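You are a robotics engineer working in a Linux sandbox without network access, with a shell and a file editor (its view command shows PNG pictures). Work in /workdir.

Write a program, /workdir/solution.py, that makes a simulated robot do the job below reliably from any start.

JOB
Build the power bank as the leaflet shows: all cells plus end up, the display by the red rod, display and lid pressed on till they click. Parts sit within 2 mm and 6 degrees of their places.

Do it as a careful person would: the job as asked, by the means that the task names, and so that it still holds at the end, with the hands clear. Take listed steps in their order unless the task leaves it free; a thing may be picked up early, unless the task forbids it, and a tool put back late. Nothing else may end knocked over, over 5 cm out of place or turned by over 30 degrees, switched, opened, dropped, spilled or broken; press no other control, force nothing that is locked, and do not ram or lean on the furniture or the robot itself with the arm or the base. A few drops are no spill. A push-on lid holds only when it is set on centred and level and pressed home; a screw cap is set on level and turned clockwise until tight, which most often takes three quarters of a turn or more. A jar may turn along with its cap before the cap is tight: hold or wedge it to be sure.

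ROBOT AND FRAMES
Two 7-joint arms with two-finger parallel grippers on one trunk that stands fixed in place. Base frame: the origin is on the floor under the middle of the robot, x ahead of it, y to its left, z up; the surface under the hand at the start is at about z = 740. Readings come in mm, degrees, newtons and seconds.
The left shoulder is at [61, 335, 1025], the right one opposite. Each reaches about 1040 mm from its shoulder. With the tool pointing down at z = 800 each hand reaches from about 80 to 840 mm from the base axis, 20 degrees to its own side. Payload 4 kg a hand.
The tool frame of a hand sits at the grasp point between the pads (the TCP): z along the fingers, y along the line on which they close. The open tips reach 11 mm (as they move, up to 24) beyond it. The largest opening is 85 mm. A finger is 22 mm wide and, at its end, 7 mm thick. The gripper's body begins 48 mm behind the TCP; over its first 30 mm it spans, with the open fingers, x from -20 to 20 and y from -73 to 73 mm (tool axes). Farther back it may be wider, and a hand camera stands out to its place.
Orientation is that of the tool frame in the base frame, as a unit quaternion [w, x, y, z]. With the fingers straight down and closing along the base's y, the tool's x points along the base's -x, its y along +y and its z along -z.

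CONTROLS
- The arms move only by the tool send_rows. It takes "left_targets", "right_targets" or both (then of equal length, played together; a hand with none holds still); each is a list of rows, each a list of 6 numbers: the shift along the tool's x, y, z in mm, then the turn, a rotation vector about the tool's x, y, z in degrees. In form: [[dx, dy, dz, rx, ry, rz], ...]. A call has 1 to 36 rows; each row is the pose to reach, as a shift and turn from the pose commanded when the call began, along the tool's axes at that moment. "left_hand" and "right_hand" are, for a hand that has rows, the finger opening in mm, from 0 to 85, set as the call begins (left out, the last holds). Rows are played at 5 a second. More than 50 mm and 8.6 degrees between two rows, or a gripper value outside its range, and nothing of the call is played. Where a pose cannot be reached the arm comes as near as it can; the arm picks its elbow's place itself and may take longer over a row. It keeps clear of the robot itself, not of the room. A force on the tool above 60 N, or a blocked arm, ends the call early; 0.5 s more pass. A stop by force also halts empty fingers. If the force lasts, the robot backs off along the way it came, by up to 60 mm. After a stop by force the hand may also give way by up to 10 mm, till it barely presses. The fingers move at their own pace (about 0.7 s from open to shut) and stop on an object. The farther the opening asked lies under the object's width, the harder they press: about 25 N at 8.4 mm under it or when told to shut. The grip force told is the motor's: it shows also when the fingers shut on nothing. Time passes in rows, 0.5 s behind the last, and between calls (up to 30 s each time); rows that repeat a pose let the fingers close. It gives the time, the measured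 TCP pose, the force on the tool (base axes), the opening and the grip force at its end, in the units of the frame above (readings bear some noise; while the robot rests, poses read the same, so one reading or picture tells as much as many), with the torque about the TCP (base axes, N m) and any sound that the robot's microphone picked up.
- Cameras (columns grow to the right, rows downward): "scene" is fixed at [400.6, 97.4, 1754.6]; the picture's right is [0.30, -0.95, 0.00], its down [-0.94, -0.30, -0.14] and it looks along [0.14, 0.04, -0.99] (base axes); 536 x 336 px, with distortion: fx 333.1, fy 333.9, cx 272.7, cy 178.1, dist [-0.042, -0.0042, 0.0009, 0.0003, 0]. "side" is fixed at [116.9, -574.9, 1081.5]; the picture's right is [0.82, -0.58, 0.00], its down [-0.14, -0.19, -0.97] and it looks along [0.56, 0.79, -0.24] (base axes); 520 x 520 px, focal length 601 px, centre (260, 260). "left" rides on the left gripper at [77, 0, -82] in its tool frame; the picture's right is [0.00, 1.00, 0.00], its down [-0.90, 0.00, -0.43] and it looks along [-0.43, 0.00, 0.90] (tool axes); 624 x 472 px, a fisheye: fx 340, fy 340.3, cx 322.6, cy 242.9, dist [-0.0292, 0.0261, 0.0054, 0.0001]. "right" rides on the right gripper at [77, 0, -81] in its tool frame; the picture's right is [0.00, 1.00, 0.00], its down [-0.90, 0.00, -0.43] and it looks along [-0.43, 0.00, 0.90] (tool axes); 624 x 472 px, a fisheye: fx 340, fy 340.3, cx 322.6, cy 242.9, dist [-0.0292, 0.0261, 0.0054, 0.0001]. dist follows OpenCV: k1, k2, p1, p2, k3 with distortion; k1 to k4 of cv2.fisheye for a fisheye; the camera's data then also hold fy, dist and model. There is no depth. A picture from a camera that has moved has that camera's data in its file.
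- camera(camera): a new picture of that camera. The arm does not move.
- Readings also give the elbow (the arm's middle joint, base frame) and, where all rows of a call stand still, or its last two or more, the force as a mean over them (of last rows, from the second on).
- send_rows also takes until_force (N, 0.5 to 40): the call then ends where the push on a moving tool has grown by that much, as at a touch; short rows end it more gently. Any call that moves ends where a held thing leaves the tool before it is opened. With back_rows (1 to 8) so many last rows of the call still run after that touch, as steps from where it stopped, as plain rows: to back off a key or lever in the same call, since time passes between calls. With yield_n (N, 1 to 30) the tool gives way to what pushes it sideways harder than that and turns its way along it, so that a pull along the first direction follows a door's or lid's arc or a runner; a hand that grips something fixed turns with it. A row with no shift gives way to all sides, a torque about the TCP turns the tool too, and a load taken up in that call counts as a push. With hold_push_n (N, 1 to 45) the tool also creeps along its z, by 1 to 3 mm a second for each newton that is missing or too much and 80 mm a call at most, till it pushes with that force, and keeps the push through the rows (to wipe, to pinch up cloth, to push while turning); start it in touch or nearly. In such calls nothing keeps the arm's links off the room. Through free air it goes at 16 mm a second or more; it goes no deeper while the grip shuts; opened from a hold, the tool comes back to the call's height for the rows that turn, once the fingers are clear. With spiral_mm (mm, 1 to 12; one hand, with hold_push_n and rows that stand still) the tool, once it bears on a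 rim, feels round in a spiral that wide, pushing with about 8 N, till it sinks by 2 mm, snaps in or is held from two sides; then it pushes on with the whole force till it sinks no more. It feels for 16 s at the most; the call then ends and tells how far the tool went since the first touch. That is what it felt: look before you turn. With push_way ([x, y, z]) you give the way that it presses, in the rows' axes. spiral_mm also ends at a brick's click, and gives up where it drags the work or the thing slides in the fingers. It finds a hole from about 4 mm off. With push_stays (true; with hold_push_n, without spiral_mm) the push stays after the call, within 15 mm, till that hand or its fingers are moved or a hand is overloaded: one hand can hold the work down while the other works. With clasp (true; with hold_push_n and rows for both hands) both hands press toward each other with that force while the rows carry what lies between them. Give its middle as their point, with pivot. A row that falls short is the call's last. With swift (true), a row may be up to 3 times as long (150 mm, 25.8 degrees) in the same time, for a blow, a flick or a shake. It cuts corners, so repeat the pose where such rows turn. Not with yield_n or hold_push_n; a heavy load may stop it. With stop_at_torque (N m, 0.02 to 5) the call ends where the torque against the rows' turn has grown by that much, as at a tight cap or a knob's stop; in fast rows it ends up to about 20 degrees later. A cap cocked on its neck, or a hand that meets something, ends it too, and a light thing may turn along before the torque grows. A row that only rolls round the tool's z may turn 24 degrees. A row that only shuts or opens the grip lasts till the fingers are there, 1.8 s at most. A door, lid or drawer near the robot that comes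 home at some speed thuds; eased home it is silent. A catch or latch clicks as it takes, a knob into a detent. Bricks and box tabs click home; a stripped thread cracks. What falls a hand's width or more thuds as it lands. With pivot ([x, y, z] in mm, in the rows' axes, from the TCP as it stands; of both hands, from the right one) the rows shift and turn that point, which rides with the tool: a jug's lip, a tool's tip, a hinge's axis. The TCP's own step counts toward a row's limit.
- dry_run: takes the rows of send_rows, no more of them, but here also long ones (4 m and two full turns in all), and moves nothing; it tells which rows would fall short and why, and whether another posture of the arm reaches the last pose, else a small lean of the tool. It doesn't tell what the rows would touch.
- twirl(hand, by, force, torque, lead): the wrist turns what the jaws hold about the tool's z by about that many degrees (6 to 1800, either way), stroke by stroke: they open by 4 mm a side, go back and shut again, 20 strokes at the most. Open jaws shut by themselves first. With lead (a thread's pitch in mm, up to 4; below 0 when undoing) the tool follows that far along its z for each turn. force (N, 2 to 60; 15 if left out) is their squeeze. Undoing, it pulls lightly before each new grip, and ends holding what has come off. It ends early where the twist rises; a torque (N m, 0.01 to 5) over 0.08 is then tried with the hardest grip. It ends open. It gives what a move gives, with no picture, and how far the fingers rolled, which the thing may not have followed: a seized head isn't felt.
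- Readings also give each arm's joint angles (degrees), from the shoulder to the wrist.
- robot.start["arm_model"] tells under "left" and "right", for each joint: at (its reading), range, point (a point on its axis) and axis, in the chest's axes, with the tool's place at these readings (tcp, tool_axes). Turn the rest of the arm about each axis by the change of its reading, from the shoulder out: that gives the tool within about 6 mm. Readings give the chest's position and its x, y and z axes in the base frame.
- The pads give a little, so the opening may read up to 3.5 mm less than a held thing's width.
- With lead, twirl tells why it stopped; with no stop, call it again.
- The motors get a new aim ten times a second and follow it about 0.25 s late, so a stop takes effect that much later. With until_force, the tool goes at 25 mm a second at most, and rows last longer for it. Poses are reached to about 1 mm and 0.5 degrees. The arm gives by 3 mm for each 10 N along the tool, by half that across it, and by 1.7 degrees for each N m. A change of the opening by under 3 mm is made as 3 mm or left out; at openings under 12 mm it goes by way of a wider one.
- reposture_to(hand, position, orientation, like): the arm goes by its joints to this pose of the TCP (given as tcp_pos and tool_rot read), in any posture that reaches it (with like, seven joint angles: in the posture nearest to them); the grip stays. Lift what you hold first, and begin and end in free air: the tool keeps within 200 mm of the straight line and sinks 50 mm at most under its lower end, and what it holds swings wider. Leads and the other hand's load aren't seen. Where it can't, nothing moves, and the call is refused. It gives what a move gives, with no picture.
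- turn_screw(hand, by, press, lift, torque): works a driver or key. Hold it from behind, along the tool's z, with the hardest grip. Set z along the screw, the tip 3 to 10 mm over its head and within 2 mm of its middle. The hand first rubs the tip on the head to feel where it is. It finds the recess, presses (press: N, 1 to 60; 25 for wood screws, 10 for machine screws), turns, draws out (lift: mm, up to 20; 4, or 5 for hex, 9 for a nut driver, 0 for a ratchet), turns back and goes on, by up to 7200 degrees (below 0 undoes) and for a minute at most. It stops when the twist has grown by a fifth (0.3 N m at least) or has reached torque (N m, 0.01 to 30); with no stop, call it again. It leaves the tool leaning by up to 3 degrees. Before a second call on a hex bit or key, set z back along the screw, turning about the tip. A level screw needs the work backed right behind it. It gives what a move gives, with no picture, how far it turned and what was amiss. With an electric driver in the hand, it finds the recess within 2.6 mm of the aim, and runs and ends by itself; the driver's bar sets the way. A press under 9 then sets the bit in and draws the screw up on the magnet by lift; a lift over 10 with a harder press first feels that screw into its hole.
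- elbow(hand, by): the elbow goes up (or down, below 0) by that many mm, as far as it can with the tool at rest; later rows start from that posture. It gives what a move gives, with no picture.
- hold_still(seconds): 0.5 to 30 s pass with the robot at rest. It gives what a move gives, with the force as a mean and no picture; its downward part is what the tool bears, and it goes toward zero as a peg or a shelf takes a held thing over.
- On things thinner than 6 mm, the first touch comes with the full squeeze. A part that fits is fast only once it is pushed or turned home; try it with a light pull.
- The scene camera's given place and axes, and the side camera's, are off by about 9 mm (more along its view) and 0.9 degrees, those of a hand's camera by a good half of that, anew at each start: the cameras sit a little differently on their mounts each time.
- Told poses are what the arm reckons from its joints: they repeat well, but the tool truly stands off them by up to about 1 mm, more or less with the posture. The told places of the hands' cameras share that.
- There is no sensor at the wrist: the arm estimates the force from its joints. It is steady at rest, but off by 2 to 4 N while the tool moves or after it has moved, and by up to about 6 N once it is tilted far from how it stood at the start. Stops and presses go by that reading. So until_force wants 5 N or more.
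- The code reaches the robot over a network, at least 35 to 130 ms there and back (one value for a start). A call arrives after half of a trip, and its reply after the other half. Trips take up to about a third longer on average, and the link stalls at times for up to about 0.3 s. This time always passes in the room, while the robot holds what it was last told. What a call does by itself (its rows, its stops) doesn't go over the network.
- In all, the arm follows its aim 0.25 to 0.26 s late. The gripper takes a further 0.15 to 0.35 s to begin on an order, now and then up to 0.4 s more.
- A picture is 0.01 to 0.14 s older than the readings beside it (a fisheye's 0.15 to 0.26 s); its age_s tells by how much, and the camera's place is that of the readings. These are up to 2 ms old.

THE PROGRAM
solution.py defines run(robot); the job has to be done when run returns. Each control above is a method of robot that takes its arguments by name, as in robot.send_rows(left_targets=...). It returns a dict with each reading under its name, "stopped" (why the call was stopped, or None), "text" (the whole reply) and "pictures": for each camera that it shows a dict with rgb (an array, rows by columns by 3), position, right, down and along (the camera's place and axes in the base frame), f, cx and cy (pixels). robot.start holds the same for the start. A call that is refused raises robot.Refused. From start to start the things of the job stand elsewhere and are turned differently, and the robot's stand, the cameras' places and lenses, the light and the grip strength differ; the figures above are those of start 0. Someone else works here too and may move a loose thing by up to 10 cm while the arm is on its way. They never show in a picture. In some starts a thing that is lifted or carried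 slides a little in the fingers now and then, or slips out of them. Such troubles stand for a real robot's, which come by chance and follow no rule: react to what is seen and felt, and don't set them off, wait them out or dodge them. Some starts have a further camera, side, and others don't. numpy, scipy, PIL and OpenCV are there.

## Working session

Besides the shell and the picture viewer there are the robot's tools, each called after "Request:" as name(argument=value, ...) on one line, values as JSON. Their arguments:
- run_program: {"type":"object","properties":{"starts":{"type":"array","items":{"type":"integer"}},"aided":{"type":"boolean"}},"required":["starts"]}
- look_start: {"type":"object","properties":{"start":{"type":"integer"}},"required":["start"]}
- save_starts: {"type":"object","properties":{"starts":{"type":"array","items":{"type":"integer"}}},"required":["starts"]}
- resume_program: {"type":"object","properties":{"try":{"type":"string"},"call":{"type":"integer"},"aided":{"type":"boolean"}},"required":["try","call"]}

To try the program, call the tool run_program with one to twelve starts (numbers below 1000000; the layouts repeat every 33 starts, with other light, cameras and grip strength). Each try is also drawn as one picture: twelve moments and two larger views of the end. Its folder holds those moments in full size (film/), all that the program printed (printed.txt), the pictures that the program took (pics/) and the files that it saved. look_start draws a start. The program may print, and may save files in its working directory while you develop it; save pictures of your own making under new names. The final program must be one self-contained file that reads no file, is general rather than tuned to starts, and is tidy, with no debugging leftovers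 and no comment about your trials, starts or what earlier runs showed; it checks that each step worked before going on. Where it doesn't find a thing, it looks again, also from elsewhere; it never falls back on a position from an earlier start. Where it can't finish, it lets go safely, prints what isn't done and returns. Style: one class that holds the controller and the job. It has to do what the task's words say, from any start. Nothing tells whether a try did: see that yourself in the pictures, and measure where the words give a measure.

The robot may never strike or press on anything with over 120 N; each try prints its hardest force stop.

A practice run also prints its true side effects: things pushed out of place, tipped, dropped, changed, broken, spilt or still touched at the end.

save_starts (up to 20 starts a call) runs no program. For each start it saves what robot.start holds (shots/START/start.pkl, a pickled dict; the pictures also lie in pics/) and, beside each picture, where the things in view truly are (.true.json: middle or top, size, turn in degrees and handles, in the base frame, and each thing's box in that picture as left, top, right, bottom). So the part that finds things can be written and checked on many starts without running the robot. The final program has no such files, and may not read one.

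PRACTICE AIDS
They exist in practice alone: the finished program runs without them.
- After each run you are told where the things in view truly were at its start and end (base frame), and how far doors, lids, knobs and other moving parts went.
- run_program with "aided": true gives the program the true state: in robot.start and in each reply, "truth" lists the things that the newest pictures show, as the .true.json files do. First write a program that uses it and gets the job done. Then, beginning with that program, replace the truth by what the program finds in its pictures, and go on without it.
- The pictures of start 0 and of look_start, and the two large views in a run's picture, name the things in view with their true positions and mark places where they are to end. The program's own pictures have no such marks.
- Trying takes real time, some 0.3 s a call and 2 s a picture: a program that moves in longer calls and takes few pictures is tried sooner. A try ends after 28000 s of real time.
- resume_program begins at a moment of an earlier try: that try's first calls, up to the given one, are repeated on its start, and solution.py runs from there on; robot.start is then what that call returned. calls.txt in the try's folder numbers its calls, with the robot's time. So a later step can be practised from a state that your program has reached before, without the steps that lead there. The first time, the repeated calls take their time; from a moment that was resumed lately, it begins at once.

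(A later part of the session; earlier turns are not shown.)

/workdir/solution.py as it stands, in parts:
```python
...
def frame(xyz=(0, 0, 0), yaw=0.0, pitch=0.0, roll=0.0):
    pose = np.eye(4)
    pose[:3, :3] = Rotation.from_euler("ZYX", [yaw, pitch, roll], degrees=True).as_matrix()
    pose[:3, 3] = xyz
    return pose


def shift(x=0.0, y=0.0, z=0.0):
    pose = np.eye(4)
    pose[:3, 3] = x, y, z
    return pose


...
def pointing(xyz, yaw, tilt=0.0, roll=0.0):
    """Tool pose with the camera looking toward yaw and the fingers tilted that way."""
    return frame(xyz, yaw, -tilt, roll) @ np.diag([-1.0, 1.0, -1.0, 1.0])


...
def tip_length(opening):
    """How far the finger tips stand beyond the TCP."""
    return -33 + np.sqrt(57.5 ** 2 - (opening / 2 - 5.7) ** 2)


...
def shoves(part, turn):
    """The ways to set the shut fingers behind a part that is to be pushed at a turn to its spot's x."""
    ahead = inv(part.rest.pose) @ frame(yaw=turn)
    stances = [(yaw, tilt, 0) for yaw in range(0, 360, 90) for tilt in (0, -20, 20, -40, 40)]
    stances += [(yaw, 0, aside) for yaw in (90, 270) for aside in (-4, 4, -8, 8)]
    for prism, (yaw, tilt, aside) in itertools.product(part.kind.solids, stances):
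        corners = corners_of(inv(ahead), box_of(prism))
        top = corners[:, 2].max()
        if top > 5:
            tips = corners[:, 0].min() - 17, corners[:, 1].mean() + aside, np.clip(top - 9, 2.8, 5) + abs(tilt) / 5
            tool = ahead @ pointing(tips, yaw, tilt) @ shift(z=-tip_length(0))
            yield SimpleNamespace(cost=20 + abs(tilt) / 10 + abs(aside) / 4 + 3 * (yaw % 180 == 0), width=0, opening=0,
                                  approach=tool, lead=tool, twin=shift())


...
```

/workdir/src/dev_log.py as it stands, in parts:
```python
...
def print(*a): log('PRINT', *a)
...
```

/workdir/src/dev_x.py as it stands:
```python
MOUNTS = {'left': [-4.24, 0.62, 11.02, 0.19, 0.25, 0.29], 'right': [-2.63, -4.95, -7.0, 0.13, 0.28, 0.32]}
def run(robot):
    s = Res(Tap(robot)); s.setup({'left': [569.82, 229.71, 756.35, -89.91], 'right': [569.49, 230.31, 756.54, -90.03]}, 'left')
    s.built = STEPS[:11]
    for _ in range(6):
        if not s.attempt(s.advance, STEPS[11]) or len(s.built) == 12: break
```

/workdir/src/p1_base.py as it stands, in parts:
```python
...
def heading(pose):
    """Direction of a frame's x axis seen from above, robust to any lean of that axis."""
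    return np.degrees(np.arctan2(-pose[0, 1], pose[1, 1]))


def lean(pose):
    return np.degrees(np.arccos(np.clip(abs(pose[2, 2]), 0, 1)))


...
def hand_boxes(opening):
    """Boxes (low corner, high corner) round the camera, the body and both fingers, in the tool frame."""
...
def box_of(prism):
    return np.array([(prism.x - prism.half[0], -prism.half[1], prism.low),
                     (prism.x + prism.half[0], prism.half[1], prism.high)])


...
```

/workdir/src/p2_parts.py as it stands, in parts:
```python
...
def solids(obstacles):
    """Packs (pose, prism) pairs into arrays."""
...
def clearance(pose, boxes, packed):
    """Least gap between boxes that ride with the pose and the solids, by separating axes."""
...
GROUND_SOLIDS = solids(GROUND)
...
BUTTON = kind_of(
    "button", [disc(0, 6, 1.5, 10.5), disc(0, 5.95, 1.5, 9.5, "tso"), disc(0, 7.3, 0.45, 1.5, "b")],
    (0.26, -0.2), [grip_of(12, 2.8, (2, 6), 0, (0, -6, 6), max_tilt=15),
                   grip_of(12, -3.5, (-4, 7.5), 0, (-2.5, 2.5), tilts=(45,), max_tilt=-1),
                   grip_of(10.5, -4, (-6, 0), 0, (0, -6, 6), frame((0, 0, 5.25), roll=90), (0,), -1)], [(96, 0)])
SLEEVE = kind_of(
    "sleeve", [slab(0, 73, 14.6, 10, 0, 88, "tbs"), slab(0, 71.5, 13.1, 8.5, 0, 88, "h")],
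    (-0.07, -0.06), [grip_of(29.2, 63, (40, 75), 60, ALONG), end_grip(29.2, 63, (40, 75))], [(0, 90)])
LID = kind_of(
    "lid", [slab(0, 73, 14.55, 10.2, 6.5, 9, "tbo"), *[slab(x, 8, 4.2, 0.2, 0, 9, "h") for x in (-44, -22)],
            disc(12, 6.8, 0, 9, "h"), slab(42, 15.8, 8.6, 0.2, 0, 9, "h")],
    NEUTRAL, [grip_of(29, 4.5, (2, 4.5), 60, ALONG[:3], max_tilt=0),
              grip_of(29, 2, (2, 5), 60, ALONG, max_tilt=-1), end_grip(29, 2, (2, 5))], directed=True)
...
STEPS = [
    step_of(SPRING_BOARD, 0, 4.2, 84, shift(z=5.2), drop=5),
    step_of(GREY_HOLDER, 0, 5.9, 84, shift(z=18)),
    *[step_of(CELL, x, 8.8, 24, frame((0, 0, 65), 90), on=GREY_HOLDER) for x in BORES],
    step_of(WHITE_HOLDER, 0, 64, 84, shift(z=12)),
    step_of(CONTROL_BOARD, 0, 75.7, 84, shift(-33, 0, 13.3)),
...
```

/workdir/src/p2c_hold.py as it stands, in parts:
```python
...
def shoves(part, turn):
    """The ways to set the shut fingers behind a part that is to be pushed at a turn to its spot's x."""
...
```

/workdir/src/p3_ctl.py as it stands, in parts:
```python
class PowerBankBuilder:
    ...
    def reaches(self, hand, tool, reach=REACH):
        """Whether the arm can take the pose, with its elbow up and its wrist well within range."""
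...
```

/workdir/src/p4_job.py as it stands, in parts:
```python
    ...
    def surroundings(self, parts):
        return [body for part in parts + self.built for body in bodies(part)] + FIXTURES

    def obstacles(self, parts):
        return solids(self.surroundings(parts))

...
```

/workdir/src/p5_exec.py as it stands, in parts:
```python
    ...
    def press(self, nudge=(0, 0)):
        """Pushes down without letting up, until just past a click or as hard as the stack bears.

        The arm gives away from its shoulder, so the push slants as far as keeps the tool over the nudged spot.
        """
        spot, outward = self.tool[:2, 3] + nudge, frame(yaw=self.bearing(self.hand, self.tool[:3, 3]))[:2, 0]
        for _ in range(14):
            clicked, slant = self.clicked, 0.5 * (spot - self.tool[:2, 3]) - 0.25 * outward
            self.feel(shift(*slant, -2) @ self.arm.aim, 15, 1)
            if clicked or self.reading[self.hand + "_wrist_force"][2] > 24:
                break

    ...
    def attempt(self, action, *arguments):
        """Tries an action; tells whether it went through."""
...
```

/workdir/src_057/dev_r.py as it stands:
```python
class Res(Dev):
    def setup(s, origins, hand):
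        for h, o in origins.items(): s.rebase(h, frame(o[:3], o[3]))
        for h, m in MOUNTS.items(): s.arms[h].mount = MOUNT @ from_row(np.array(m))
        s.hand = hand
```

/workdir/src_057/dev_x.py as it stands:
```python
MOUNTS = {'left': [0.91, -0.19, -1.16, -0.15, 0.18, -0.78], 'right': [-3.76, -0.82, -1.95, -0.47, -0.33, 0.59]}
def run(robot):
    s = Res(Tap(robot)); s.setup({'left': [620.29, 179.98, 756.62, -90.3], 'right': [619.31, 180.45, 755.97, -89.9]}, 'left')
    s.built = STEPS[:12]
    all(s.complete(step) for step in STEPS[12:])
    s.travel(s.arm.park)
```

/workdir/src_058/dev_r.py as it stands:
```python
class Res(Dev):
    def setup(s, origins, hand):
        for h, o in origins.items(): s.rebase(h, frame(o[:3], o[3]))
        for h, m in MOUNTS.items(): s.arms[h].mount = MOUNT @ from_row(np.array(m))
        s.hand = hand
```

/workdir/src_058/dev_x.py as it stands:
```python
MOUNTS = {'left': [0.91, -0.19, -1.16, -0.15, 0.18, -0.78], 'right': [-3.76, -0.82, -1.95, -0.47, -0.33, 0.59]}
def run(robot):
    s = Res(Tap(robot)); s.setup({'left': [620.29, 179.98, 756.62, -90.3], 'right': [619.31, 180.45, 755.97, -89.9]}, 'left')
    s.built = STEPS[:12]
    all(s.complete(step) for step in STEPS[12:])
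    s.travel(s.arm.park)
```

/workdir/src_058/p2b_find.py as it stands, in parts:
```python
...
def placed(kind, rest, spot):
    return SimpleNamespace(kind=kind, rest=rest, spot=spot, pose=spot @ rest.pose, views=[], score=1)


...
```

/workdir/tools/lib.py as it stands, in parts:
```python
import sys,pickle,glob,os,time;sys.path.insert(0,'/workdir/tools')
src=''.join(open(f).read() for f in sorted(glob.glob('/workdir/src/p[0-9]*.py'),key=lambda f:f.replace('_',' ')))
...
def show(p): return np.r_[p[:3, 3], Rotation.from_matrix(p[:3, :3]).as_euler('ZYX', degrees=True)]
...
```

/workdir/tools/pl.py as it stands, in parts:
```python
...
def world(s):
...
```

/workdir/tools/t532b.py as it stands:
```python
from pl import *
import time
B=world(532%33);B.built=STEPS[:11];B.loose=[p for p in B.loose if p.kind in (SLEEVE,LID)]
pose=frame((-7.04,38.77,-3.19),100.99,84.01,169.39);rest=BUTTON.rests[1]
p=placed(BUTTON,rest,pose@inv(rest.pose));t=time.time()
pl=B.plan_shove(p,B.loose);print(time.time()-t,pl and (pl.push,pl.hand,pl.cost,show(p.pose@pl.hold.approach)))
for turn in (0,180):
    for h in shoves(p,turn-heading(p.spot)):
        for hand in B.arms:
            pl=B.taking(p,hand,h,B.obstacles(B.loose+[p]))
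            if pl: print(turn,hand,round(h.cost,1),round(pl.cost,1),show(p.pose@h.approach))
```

Request:
resume_program(try="058_start532", call=448)

```text
start 532: the program ran to its end; ended at 1100 s after 104 calls; force stops 0; side effects: none; picture: runs/065_start532/film.png
truly, at the start (base frame, mm): green spring board middle [680.0, 15.0, 755.0], turned -90.0 degrees; tall grey cell holder middle [640.0, 445.0, 755.0], turned -90.0 degrees; purple cell middle [430.0, 61.0, 749.0], turned 92.0 degrees; purple cell middle [533.0, 32.0, 778.0], turned -6.0 degrees; purple cell middle [541.0, -93.0, 778.0], turned -104.0 degrees; purple cell middle [565.0, 70.0, 778.0], turned -90.0 degrees; purple cell middle [565.0, 15.0, 778.0], turned -90.0 degrees; purple cell middle [565.0, -40.0, 778.0], turned -90.0 degrees; white cell holder middle [580.0, 445.0, 752.0], turned -90.0 degrees; blue control board middle [701.0, 195.0, 753.0], turned 87.0 degrees; orange button middle [640.0, 210.0, 751.0], turned -103.0 degrees; aluminium sleeve middle [729.0, 430.0, 790.0], turned 116.0 degrees; charge display middle [733.0, -15.0, 750.0], turned -90.0 degrees; black port lid middle [475.0, 510.0, 750.0], turned -21.0 degrees; black end cap middle [570.0, 230.0, 795.0], turned -90.0 degrees; green job board middle [625.0, 230.0, 759.0], turned -90.0 degrees
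truly, at the end (base frame, mm): tall grey cell holder middle [571.0, 230.0, 771.0], turned -90.0 degrees; purple cell middle [571.0, 178.0, 798.0], turned -34.0 degrees; purple cell middle [571.0, 220.0, 798.0], turned 145.0 degrees; purple cell middle [571.0, 241.0, 798.0], turned 47.0 degrees; purple cell middle [571.0, 261.0, 798.0], turned -11.0 degrees; purple cell middle [570.0, 282.0, 798.0], turned 60.0 degrees; purple cell middle [570.0, 199.0, 798.0], turned 60.0 degrees; white cell holder middle [571.0, 230.0, 827.0], turned -90.0 degrees; blue control board middle [570.0, 230.0, 839.0], turned -90.0 degrees; orange button middle [600.0, 304.0, 753.0], turned -86.0 degrees; aluminium sleeve middle [729.0, 430.0, 790.0], turned 116.0 degrees; charge display middle [570.0, 188.0, 842.0], turned -89.0 degrees; black port lid middle [475.0, 510.0, 750.0], turned -21.0 degrees; black end cap middle [570.0, 231.0, 795.0], turned -90.0 degrees; green job board middle [625.0, 230.0, 759.0], turned -90.0 degrees; power bank leaflet middle [910.0, 234.0, 873.0], turned -92.0 degrees
```

```bash
cd /workdir; grep -v "  fit\|view\|sleeve True\|lid True" runs/065_start532/log.txt | cut -c1-200 | head -50
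```

```text
  mv l call 1 t 787 [-99.23  99.74 203.65  89.34] e [-0.26  1.08  1.35]    F [-0.7, 1.6, -2.0] o 84.8  load None
  mv r call 17 t 805 [313.06 102.67 203.56 112.63] e [ 0.14 -0.29  1.44]    F [0.3, 2.4, 0.2] o 85.3  load None
STOCK 39s
    button False [  -7.59   38.74   -3.18  131.     84.   -161.96] sc 0.71 st 0.00 m 1.21
PLAN 11 button call 25 ('SHOVE', 'button', 'left', array([-98.,   0.,   0.]), array([  19.84,   41.61,   17.05,   90.02,    0.99, -178.41])) 23s
  REVIEW button True [  -7.37   38.57   -3.16  129.23   83.38 -163.38] sc 0.84 st 0.02
  mv l call 31 t 858 [19.47 40.75 37.35 89.46] e [-0.32 -0.7   0.03] 9   F [1.1, 0.0, -1.6] o 0.0  load None
  mv l call 32 t 859 [19.67 41.15 16.95 89.46] e [ 0.08 -0.51  0.02] 9   F [1.1, 0.0, -1.1] o 0.0  load None
  mv l call 33 t 861 [ 0.37 40.88 19.55 89.46] e [ 0.26 78.07 -5.16] 8 STOP  F [1.2, -0.3, 1.9] o 0.0  load None
  mv l call 34 t 862 [ 3.97 40.77 16.65 89.57] e [-0.1  -1.3   2.95]    F [0.6, 1.0, -1.0] o 0.0  load None
  mv l call 36 t 867 [-128.66   21.68  138.85   19.19] e [-0.07  0.79  0.94]    F [0.8, -0.2, -1.5] o 84.8  load None
STOCK 9s
    button False [ -12.33   24.4    -3.33  -78.99   84.01 -170.34] sc 0.71 st 0.00 m 1.49
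PLAN 11 button call 41 ('SHOVE', 'button', 'left', array([-97.97,  -2.39,   0.  ]), array([  9.95,  38.88,  18.12,  91.4 ,  -0.09, 179.  ])) 17s
  REVIEW button True [ -12.72   24.02   -3.29  -78.93   84.05 -170.27] sc 0.42 st 0.01
  mv l call 46 t 912 [ 9.47 38.97 36.85 91.29] e [ 0.49 -0.08  0.15] 9   F [0.9, 0.7, -1.0] o 0.0  load None
  mv l call 47 t 913 [ 9.57 38.67 18.05 91.29] e [0.18 0.01 0.12] 9   F [1.8, 0.8, -0.6] o 0.0  load None
  mv l call 48 t 916 [-35.73  38.04  21.35  91.29] e [ 0.68 52.75 -2.26] 8 STOP  F [2.1, -0.8, 0.3] o 0.0  load None
  mv l call 49 t 917 [-31.43  38.03  21.35  91.29] e [-0.11 -0.7  -0.01]    F [1.3, 0.2, -1.5] o 0.0  load None
STOCK 7s
    button False [ -47.82   24.1    -3.23 -120.03   84.02  152.42] sc 0.67 st 0.00 m 1.48
PLAN 11 button call 56 ('SHOVE', 'button', 'left', array([-67.93,   3.05,   0.  ]), array([ -23.23,   36.72,   16.82,   87.39,   -0.69, -177.23])) 14s
  REVIEW button True [-47.78  24.56  -3.47 -92.57  84.   175.11] sc 0.41 st 0.01
  mv l call 61 t 962 [-25.33  39.32  36.25  92.2 ] e [-0.11 -0.16  0.43] 9   F [0.7, 0.7, -1.7] o 0.0  load None
  mv l call 62 t 964 [-25.73  39.22  16.75  92.2 ] e [-0.2  -0.56  0.61] 9   F [0.9, 0.3, -2.0] o 0.0  load None
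  mv l call 63 t 966 [-44.22  41.55  20.95  91.97] e [-2.89 48.77 -4.03] 8 STOP  F [0.1, -0.3, -1.4] o 0.0  load None
  mv l call 64 t 966 [-39.22  41.44  20.85  91.97] e [0.12 0.01 0.1 ]    F [0.2, -0.3, -1.5] o 0.0  load None
STOCK 10s
    button False [-59.64  34.83  -3.41  90.01  83.98 177.14] sc 0.71 st 0.01 m 1.51
PLAN 11 button call 71 ('SHOVE', 'button', 'left', array([-38.,   0.,   0.]), array([-36.31,  37.35,  17.69,  90.  ,  -0.03, 179.7 ])) 16s
  REVIEW button True [ -59.39   34.56   -3.45   92.84   83.99 -176.63] sc 0.68 st 0.01
PLAN 11 button call 74 ('SHOVE', 'button', 'left', array([-38.  ,   0.34,   0.  ]), array([ -36.29,   36.89,   17.38,   89.49,    0.  , -179.65])) 15s
  REVIEW button True [-59.66  34.41  -3.42  89.49  83.99 179.84] sc 0.74 st 0.01
  mv l call 79 t 1033 [-36.73  36.54  36.55  89.68] e [-0.26 -0.03  0.06] 9   F [0.2, 0.2, -0.2] o 0.0  load None
  mv l call 80 t 1034 [-36.63  37.04  17.35  89.68] e [0.24 0.07 0.22] 9   F [0.7, -0.7, -1.0] o 0.0  load None
  mv l call 81 t 1037 [-55.53  37.47  21.35  89.45] e [ 0.45 19.17 -3.78] 8 STOP  F [0.8, -1.1, -1.2] o 0.0  load None
  mv l call 82 t 1038 [-50.93  38.16  21.35  89.45] e [ 0.73 -0.41  0.  ]    F [1.0, 0.2, -1.7] o 0.0  load None
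STOCK 9s
    button False [-68.15  23.93  -3.21 -90.    84.02 179.64] sc 0.68 st 0.00 m 1.48
PLAN 11 button call 89 ('SHOVE', 'button', 'left', array([-38.  ,  -0.23,   0.  ]), array([ -45.22,   38.04,   17.81,   90.35,   -0.02, -179.96])) 13s
  REVIEW button True [ -68.35   24.6    -3.51  -89.65   84.   -178.98] sc 0.43 st 0.01
  mv l call 94 t 1084 [-45.33  38.35  36.65  89.57] e [ 0.05 -0.1  -0.11] 9   F [1.7, 1.4, -0.8] o 0.0  load None
  mv l call 95 t 1085 [-45.03  38.15  17.35  89.57] e [-0.15  0.2   0.21] 9   F [1.1, -0.1, -1.0] o 0.0  load None
  mv l call 96 t 1087 [-63.23  39.18  21.65  89.22] e [ 1.34 19.99 -4.06] 8 STOP  F [0.8, 0.3, -1.1] o 0.0  load None
  mv l call 97 t 1088 [-57.73  39.57  20.95  89.22] e [0.36 0.49 0.71]    F [1.2, 1.0, -1.1] o 0.0  load None
STOCK 10s
    button False [-74.06  35.02  -3.42  90.    84.   178.67] sc 0.66 st 0.00 m 1.48
```

```bash
cd /workdir; cat > /tmp/e4.py <<'E'
import sys; sys.path.insert(0,'/workdir/tools'); from ed import *
rep('''            tips = corners[:, 0].min() - 17, corners[:, 1].mean() + aside, np.clip(top - 9, 2.8, 5) + abs(tilt) / 5
            tool = ahead @ pointing(tips, yaw, tilt) @ shift(z=-tip_length(0))
''','''            # The backs of the fingers would climb a round part unless the tips lead.
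            rake = 18 * (part.kind.round and yaw % 180 > 0)
            height = np.clip(top - 9, 2.8, 5) + abs(tilt) / 5 - rake / 15
            tips = frame((corners[:, 0].min() - 17, corners[:, 1].mean() + aside, height), pitch=-rake)
            tool = ahead @ tips @ pointing((0, 0, 0), yaw, tilt) @ shift(z=-tip_length(0))
''')
E
python3 /tmp/e4.py; bash tools/mk.sh dev_r.py dev_x.py; cd tools; export OMP_NUM_THREADS=1 OPENBLAS_NUM_THREADS=1; python3 t532b.py | head; cd ..; tail -4 solution.py
```

```text
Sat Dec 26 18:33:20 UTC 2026
2.5700252056121826 None
    s = Res(Tap(robot)); s.setup({'left': [569.82, 229.71, 756.35, -89.91], 'right': [569.49, 230.31, 756.54, -90.03]}, 'left')
    s.built = STEPS[:11]
    for _ in range(6):
        if not s.attempt(s.advance, STEPS[11]) or len(s.built) == 12: break
```

```bash
cd /workdir/tools; export OMP_NUM_THREADS=1 OPENBLAS_NUM_THREADS=1; cat > t532c.py <<'E'
from pl import *
B=world(532%33);B.built=STEPS[:11];B.loose=[p for p in B.loose if p.kind in (SLEEVE,LID)]
pose=frame((-7.04,38.77,-3.19),100.99,84.01,169.39);rest=BUTTON.rests[1]
p=placed(BUTTON,rest,pose@inv(rest.pose));th=B.obstacles(B.loose);wp=B.obstacles(B.loose+[p])
for turn in (0,180):
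    for h in shoves(p,turn-heading(p.spot)):
        t=p.pose@h.approach
        if abs(heading(t)-90)<30 and t[1,3]>40: print(turn,show(t),B.reaches('left',t),*['%.1f'%clearance(t,hand_boxes(0),x) for x in (th,wp,GROUND_SOLIDS)])
E
python3 t532c.py; grep -n "def pointing" -A4 ../src/p1_base.py;  grep -n "^def frame" -A8 ../src/p1_base.py; grep -n "def heading" -A6 ../src/p1_base.py
```

```text
0 [ -36.73   41.39   17.53  -96.77  -18.56 -159.84] False -1.7 -1.7 0.5
0 [ -35.43   48.68   17.59 -105.27  -37.12 -155.82] False 3.4 3.4 1.4
0 [ -37.13   41.12   14.91  -90.      0.3  -160.93] False -3.9 -3.9 0.0
0 [ -36.68   41.86   17.48  -96.77  -18.56 -159.84] False -1.3 -1.3 0.5
0 [ -35.38   49.14   17.55 -105.27  -37.12 -155.82] False 3.6 3.6 1.3
0 [ -37.08   41.59   14.86  -90.      0.3  -160.93] False -4.0 -4.0 -0.0
180 [ 26.24  41.39  18.7  -83.96 -18.8  162.08] False -1.7 -1.7 1.7
180 [ 24.94  48.67  18.71 -76.32 -37.65 158.41] False 4.3 4.3 2.5
180 [ 26.74  41.12  16.1  -90.     0.3  163.07] False -5.4 -5.4 1.2
180 [ 25.82  41.85  18.64 -83.96 -18.8  162.08] False -1.3 -1.3 1.6
180 [ 24.52  49.14  18.66 -76.32 -37.65 158.41] False 4.6 4.6 2.4
180 [ 26.32  41.58  16.04 -90.     0.3  163.07] False -5.6 -5.6 1.1
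61:def pointing(xyz, yaw, tilt=0.0, roll=0.0):
62-    """Tool pose with the camera looking toward yaw and the fingers tilted that way."""
63-    return frame(xyz, yaw, -tilt, roll) @ np.diag([-1.0, 1.0, -1.0, 1.0])
64-
65-
20:def frame(xyz=(0, 0, 0), yaw=0.0, pitch=0.0, roll=0.0):
21-    pose = np.eye(4)
22-    pose[:3, :3] = Rotation.from_euler("ZYX", [yaw, pitch, roll], degrees=True).as_matrix()
23-    pose[:3, 3] = xyz
24-    return pose
25-
26-
27-def shift(x=0.0, y=0.0, z=0.0):
28-    pose = np.eye(4)
48:def heading(pose):
49-    """Direction of a frame's x axis seen from above, robust to any lean of that axis."""
50-    return np.degrees(np.arctan2(-pose[0, 1], pose[1, 1]))
51-
52-
53-def lean(pose):
54-    return np.degrees(np.arccos(np.clip(abs(pose[2, 2]), 0, 1)))
```

```bash
cd /workdir/tools; export OMP_NUM_THREADS=1 OPENBLAS_NUM_THREADS=1; sed -i 's/abs(heading(t)-90)<30 and t\[1,3\]>40/abs(heading(t)+90)<3 and t[1,3]>34/' t532c.py; python3 t532c.py
```

```text
0 [-36.73  41.39  17.53  83.23  18.56 159.84] True -1.7 -1.7 0.5
0 [-35.43  48.68  17.59  74.73  37.12 155.82] False 3.4 3.4 1.4
0 [-37.13  37.12  14.89  90.    -0.3  160.93] True 1.5 1.5 -0.0
0 [-37.13  41.12  14.91  90.    -0.3  160.93] True 1.5 1.5 0.0
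0 [-36.68  41.86  17.48  83.23  18.56 159.84] True -1.3 -1.3 0.5
0 [-35.38  49.14  17.55  74.73  37.12 155.82] False 3.6 3.6 1.3
0 [-37.08  37.59  14.84  90.    -0.3  160.93] True 1.4 1.4 -0.1
0 [-37.08  41.59  14.86  90.    -0.3  160.93] True 1.4 1.4 -0.0
180 [  26.24   41.39   18.7    96.04   18.8  -162.08] True -1.7 -1.7 1.7
180 [  24.94   48.67   18.71  103.68   37.65 -158.41] False 4.3 4.3 2.5
180 [  26.74   37.12   16.07   90.     -0.3  -163.07] True -1.1 -1.1 1.2
180 [  26.74   41.12   16.1    90.     -0.3  -163.07] True -1.1 -1.1 1.2
180 [  25.82   41.85   18.64   96.04   18.8  -162.08] True -1.3 -1.3 1.6
180 [  24.52   49.14   18.66  103.68   37.65 -158.41] False 4.6 4.6 2.4
180 [  26.32   37.58   16.02   90.     -0.3  -163.07] True -1.3 -1.3 1.1
180 [  26.32   41.58   16.04   90.     -0.3  -163.07] True -1.2 -1.2 1.1
```

```bash
cd /workdir/tools; export OMP_NUM_THREADS=1 OPENBLAS_NUM_THREADS=1; cat >> t532c.py <<'E'
for h in shoves(p,180-heading(p.spot)):
    t=p.pose@h.approach
    if abs(heading(t)+90)<1 and 40<t[1,3]<42 and lean(t)<20:
        for i,b in enumerate(hand_boxes(0)):
            for body in B.surroundings(B.loose):
                c=clearance(t,b[None],solids([body]))
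                if c<4: print(i,b.ravel(),'%.1f'%c,show(body[0]),box_of(body[1]).ravel())
        break
E
python3 t532c.py | tail -n +17; grep -n "^def clearance" -A22 ../src/p1_base.py
```

```text
1 [ -45.  -45. -200.   45.   45.  -78.] -1.1 [42.   0.  81.3  0.   0.   0. ] [-15.  -8.   0.  15.   8.   8.]
1 [ -45.  -45. -200.   45.   45.  -78.] -0.1 [0. 0. 0. 0. 0. 0.] [63.  -2.5  0.  68.   2.5 85. ]
```

```bash
cd /workdir; cat > /tmp/e5.py <<'E'
import sys; sys.path.insert(0,'/workdir/tools'); from ed import *
rep('''            # The backs of the fingers would climb a round part unless the tips lead.
            rake = 18 * (part.kind.round and yaw % 180 > 0)
            height = np.clip(top - 9, 2.8, 5) + abs(tilt) / 5 - rake / 15
            tips = frame((corners[:, 0].min() - 17, corners[:, 1].mean() + aside, height), pitch=-rake)
            tool = ahead @ tips @ pointing((0, 0, 0), yaw, tilt) @ shift(z=-tip_length(0))
''','''            tips = corners[:, 0].min() - 17, corners[:, 1].mean() + aside, np.clip(top - 13, 2.5, 5) + abs(tilt) / 5
            tool = ahead @ pointing(tips, yaw, tilt) @ shift(z=-tip_length(0))
''')
rep("for _ in range(14):\n            if not self.attempt(self.advance","for _ in range(20):\n            if not self.attempt(self.advance")
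E
python3 /tmp/e5.py; python3 tools/mkx.py 058_start532 left "s.built = STEPS[:11];for _ in range(14):;    if not s.attempt(s.advance, STEPS[11]) or len(s.built) == 12: break"; bash tools/mk.sh dev_r.py dev_x.py; cd tools; export OMP_NUM_THREADS=1 OPENBLAS_NUM_THREADS=1; python3 t532b.py | head -3
```

```text
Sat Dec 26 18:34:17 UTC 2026
22.096823692321777 (array([-98.,   0.,   0.]), 'left', np.float64(24.122682417491205), array([ 19.24,  41.11,  16.97,  90.  ,  -0.3 , 178.93]))
0 left 21.0 28.3 [-29.66  37.12  16.04  90.    -0.3  178.93]
0 left 22.0 24.6 [-29.66  41.12  16.06  90.    -0.3  178.93]
```

Request:
resume_program(try="058_start532", call=448)

```text
start 532: the program ran to its end; ended at 1268 s after 149 calls; force stops 0; side effects: pb button is still touched; picture: runs/066_start532/film.png
truly, at the start (base frame, mm): green spring board middle [680.0, 15.0, 755.0], turned -90.0 degrees; tall grey cell holder middle [640.0, 445.0, 755.0], turned -90.0 degrees; purple cell middle [430.0, 61.0, 749.0], turned 92.0 degrees; purple cell middle [533.0, 32.0, 778.0], turned -6.0 degrees; purple cell middle [541.0, -93.0, 778.0], turned -104.0 degrees; purple cell middle [565.0, 70.0, 778.0], turned -90.0 degrees; purple cell middle [565.0, 15.0, 778.0], turned -90.0 degrees; purple cell middle [565.0, -40.0, 778.0], turned -90.0 degrees; white cell holder middle [580.0, 445.0, 752.0], turned -90.0 degrees; blue control board middle [701.0, 195.0, 753.0], turned 87.0 degrees; orange button middle [640.0, 210.0, 751.0], turned -103.0 degrees; aluminium sleeve middle [729.0, 430.0, 790.0], turned 116.0 degrees; charge display middle [733.0, -15.0, 750.0], turned -90.0 degrees; black port lid middle [475.0, 510.0, 750.0], turned -21.0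 degrees; black end cap middle [570.0, 230.0, 795.0], turned -90.0 degrees; green job board middle [625.0, 230.0, 759.0], turned -90.0 degrees
truly, at the end (base frame, mm): tall grey cell holder middle [571.0, 230.0, 771.0], turned -90.0 degrees; purple cell middle [571.0, 178.0, 798.0], turned -34.0 degrees; purple cell middle [571.0, 220.0, 798.0], turned 145.0 degrees; purple cell middle [571.0, 241.0, 798.0], turned 47.0 degrees; purple cell middle [571.0, 261.0, 798.0], turned -11.0 degrees; purple cell middle [570.0, 282.0, 798.0], turned 60.0 degrees; purple cell middle [570.0, 199.0, 798.0], turned 60.0 degrees; white cell holder middle [571.0, 230.0, 827.0], turned -90.0 degrees; blue control board middle [570.0, 230.0, 839.0], turned -90.0 degrees; orange button middle [671.0, 230.0, 752.0], turned 1.0 degrees; aluminium sleeve middle [729.0, 430.0, 790.0], turned 116.0 degrees; charge display middle [570.0, 188.0, 842.0], turned -89.0 degrees; black port lid middle [475.0, 510.0, 750.0], turned -21.0 degrees; green job board middle [625.0, 230.0, 759.0], turned -90.0 degrees; black end cap middle [570.0, 231.0, 795.0], turned -90.0 degrees; power bank leaflet middle [910.0, 234.0, 873.0], turned -92.0 degrees
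```

```bash
cd /workdir; grep -v "  fit\|view\|sleeve True\|lid True\|REVIEW\|STOCK" runs/066_start532/log.txt | grep -v " 9   F" | cut -c1-190 | head -60
```

```text
  mv l call 1 t 787 [-99.23  99.74 203.65  89.34] e [-0.26  1.08  1.35]    F [-0.7, 1.6, -2.0] o 84.8  load None
    button False [  -7.64   38.67   -3.11  130.99   83.99 -162.53] sc 0.72 st 0.00 m 1.22
PLAN 11 button call 25 ('SHOVE', 'button', 'left', array([-98.,   0.,   0.]), array([  19.81,   41.53,   15.76,   90.02,    0.97, -178.46])) 20s
  mv l call 33 t 861 [-10.53  41.    17.15  89.46] e [ 0.39 67.54 -3.64] 8 STOP  F [0.8, -0.1, 0.0] o 0.0  load None
  mv l call 34 t 862 [-5.73 40.89 15.75 89.46] e [-0.1  -0.15  1.41]    F [0.9, 1.7, -1.9] o 0.0  load None
  mv l call 36 t 868 [-129.26   21.38  138.75   19.19] e [-0.72  0.83  1.1 ]    F [1.6, -0.8, -2.0] o 84.8  load None
    button False [-26.62  37.56  -3.35 101.04  83.96 166.44] sc 0.79 st 0.01 m 1.46
PLAN 11 button call 41 ('SHOVE', 'button', 'left', array([-98.,   0.,   0.]), array([ -0.49,  40.42,  16.94,  90.  ,  -0.47, 178.66])) 19s
  mv l call 48 t 917 [-26.23  40.82  19.45  90.03] e [ 0.56 72.34 -1.1 ] 8 STOP  F [0.9, 0.3, -0.8] o 0.0  load None
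  mv l call 49 t 918 [-20.52  41.41  19.65  89.92] e [ 0.59  0.71 -0.17]    F [0.2, 1.0, -1.2] o 0.0  load None
    button False [  32.46  -26.1    -3.39  116.     84.   -172.43] sc 0.62 st 0.05 m 1.39
PLAN 11 button call 56 ('SHOVE', 'button', 'right', array([68.,  0.,  0.]), array([ 10.33, -47.21,  18.99, -90.61,  39.69, 179.05])) 8s
  mv r call 58 t 959 [  36.27 -105.37  140.66  -98.03] e [ 0.82  1.29 -1.17]    F [-0.2, 0.7, 2.8] o 85.3  load None
  mv r call 62 t 984 [ 18.65 -78.18 137.96 153.77] e [-0.03  1.23  0.01]    F [-1.2, 1.6, 1.5] o 85.3  load None
    button False [ -38.58   27.28   -3.1   -68.     83.99 -177.53] sc 0.50 st 0.00 m 0.99
PLAN 11 button call 93 ('SHOVE', 'button', 'left', array([-68.,   0.,   0.]), array([-16.29,  40.87,  16.67,  90.  ,  -0.09, 179.76])) 12s
  mv l call 100 t 1121 [-84.52  42.41  18.95  93.46] e [ 0.61  1.3  -2.41] 8   F [1.2, -1.7, 1.8] o 0.0  load None
  mv l call 101 t 1122 [-80.12  42.31  18.65  93.46] e [-0.07 -0.6   0.3 ]    F [1.3, 0.6, -1.9] o 0.0  load None
  mv l call 102 t 1123 [-80.02  43.01 135.55  93.46] e [ 0.65 -0.28 -1.26]    F [0.6, -0.5, -1.9] o 0.0  load None
    button False [  59.82  -26.09   -3.52  116.     84.   -175.42] sc 0.62 st 0.06 m 1.40
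PLAN 11 button call 108 ('SHOVE', 'button', 'right', array([38.,  0.,  0.]), array([ 37.7 , -39.57,  16.35, -90.  ,  -0.19, 179.56])) 5s
  mv r call 111 t 1159 [ 38.03 -39.57 134.26 -89.97] e [-0.   -0.33  0.04]    F [0.1, 0.8, 1.0] o 85.3  load None
    button False [-99.72  41.78  -3.02 101.    84.   179.5 ] sc 0.64 st 0.06 m 1.20
PLAN 11 button call 113 ('button', 'left', (2, 6, 0, 0), 4, 'cost 41.1', ('detour', array([ -5.22, 100.  ,  -3.44, -90.  ,   0.  , -96.  ]))) 17s
  mv r call 115 t 1194 [ 649.23 -238.25  242.86   90.26] e [ 0.9  -0.08  0.6 ]    F [-0.6, 0.8, 0.6] o 85.3  load None
PLAN 11 button call 118 ('button', 'left', (2, 0, 0, 0), 4, 'cost 40.8', ('detour', array([ -5.22, 100.  ,  -3.44, -90.  ,   0.  , -96.  ]))) 15s
  mv l call 127 t 1227 [-98.73  36.34  16.55   5.75] e [-0.24  0.46 -0.  ]    F [0.6, -0.2, -0.4] o 10.4  load None
  mv l call 128 t 1228 [-98.73  36.34  16.55   5.75] e [-0.24  0.46 -0.  ]    F [0.6, -0.2, -0.4] o 10.4  load None
  HAND button [ 1.17 -0.02  0.    0.09  0.    0.  ] 
  HAND button [ 0.03 -0.01 -0.    0.09  0.05  0.  ] 
  mv l call 135 t 1239 [  0.97 100.98  46.65  89.91] e [ 0.02 -0.4  -0.2 ]    F [-0.3, 0.9, -1.4] o 10.4  load [ -5.51 100.03  26.76 -90.14  -0.   -95.72]
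  mv l call 137 t 1242 [  1.37 100.98  15.75  89.91] e [ 0.01 -0.   -0.32] 6   F [0.2, 0.4, -1.1] o 10.4  load [ -5.11 100.03  -4.14 -90.14  -0.   -95.72]
  mv l call 138 t 1243 [  1.37 100.88  15.75  89.91] e [-0.09 -0.   -0.32]    F [-0.1, 0.4, -1.4] o 20.0  load None
PLAN 11 button call 140 ('button', 'left', (1, -2.5, 45, 0), 0, 'cost 23.5', ('detour', array([  0. , 100. ,  -6.2,   0. ,   0. ,   0. ]))) 1s
  mv l call 149 t 1268 [ 19.37 100.95  13.95 179.62] e [0.23 0.27 0.2 ]  STOP stopped in row 2 (left hand): the held thing left the tool; the commanded pose is now the measured one F [-1.6, 
PRINT Setback: the left arm was stopped on its way
```

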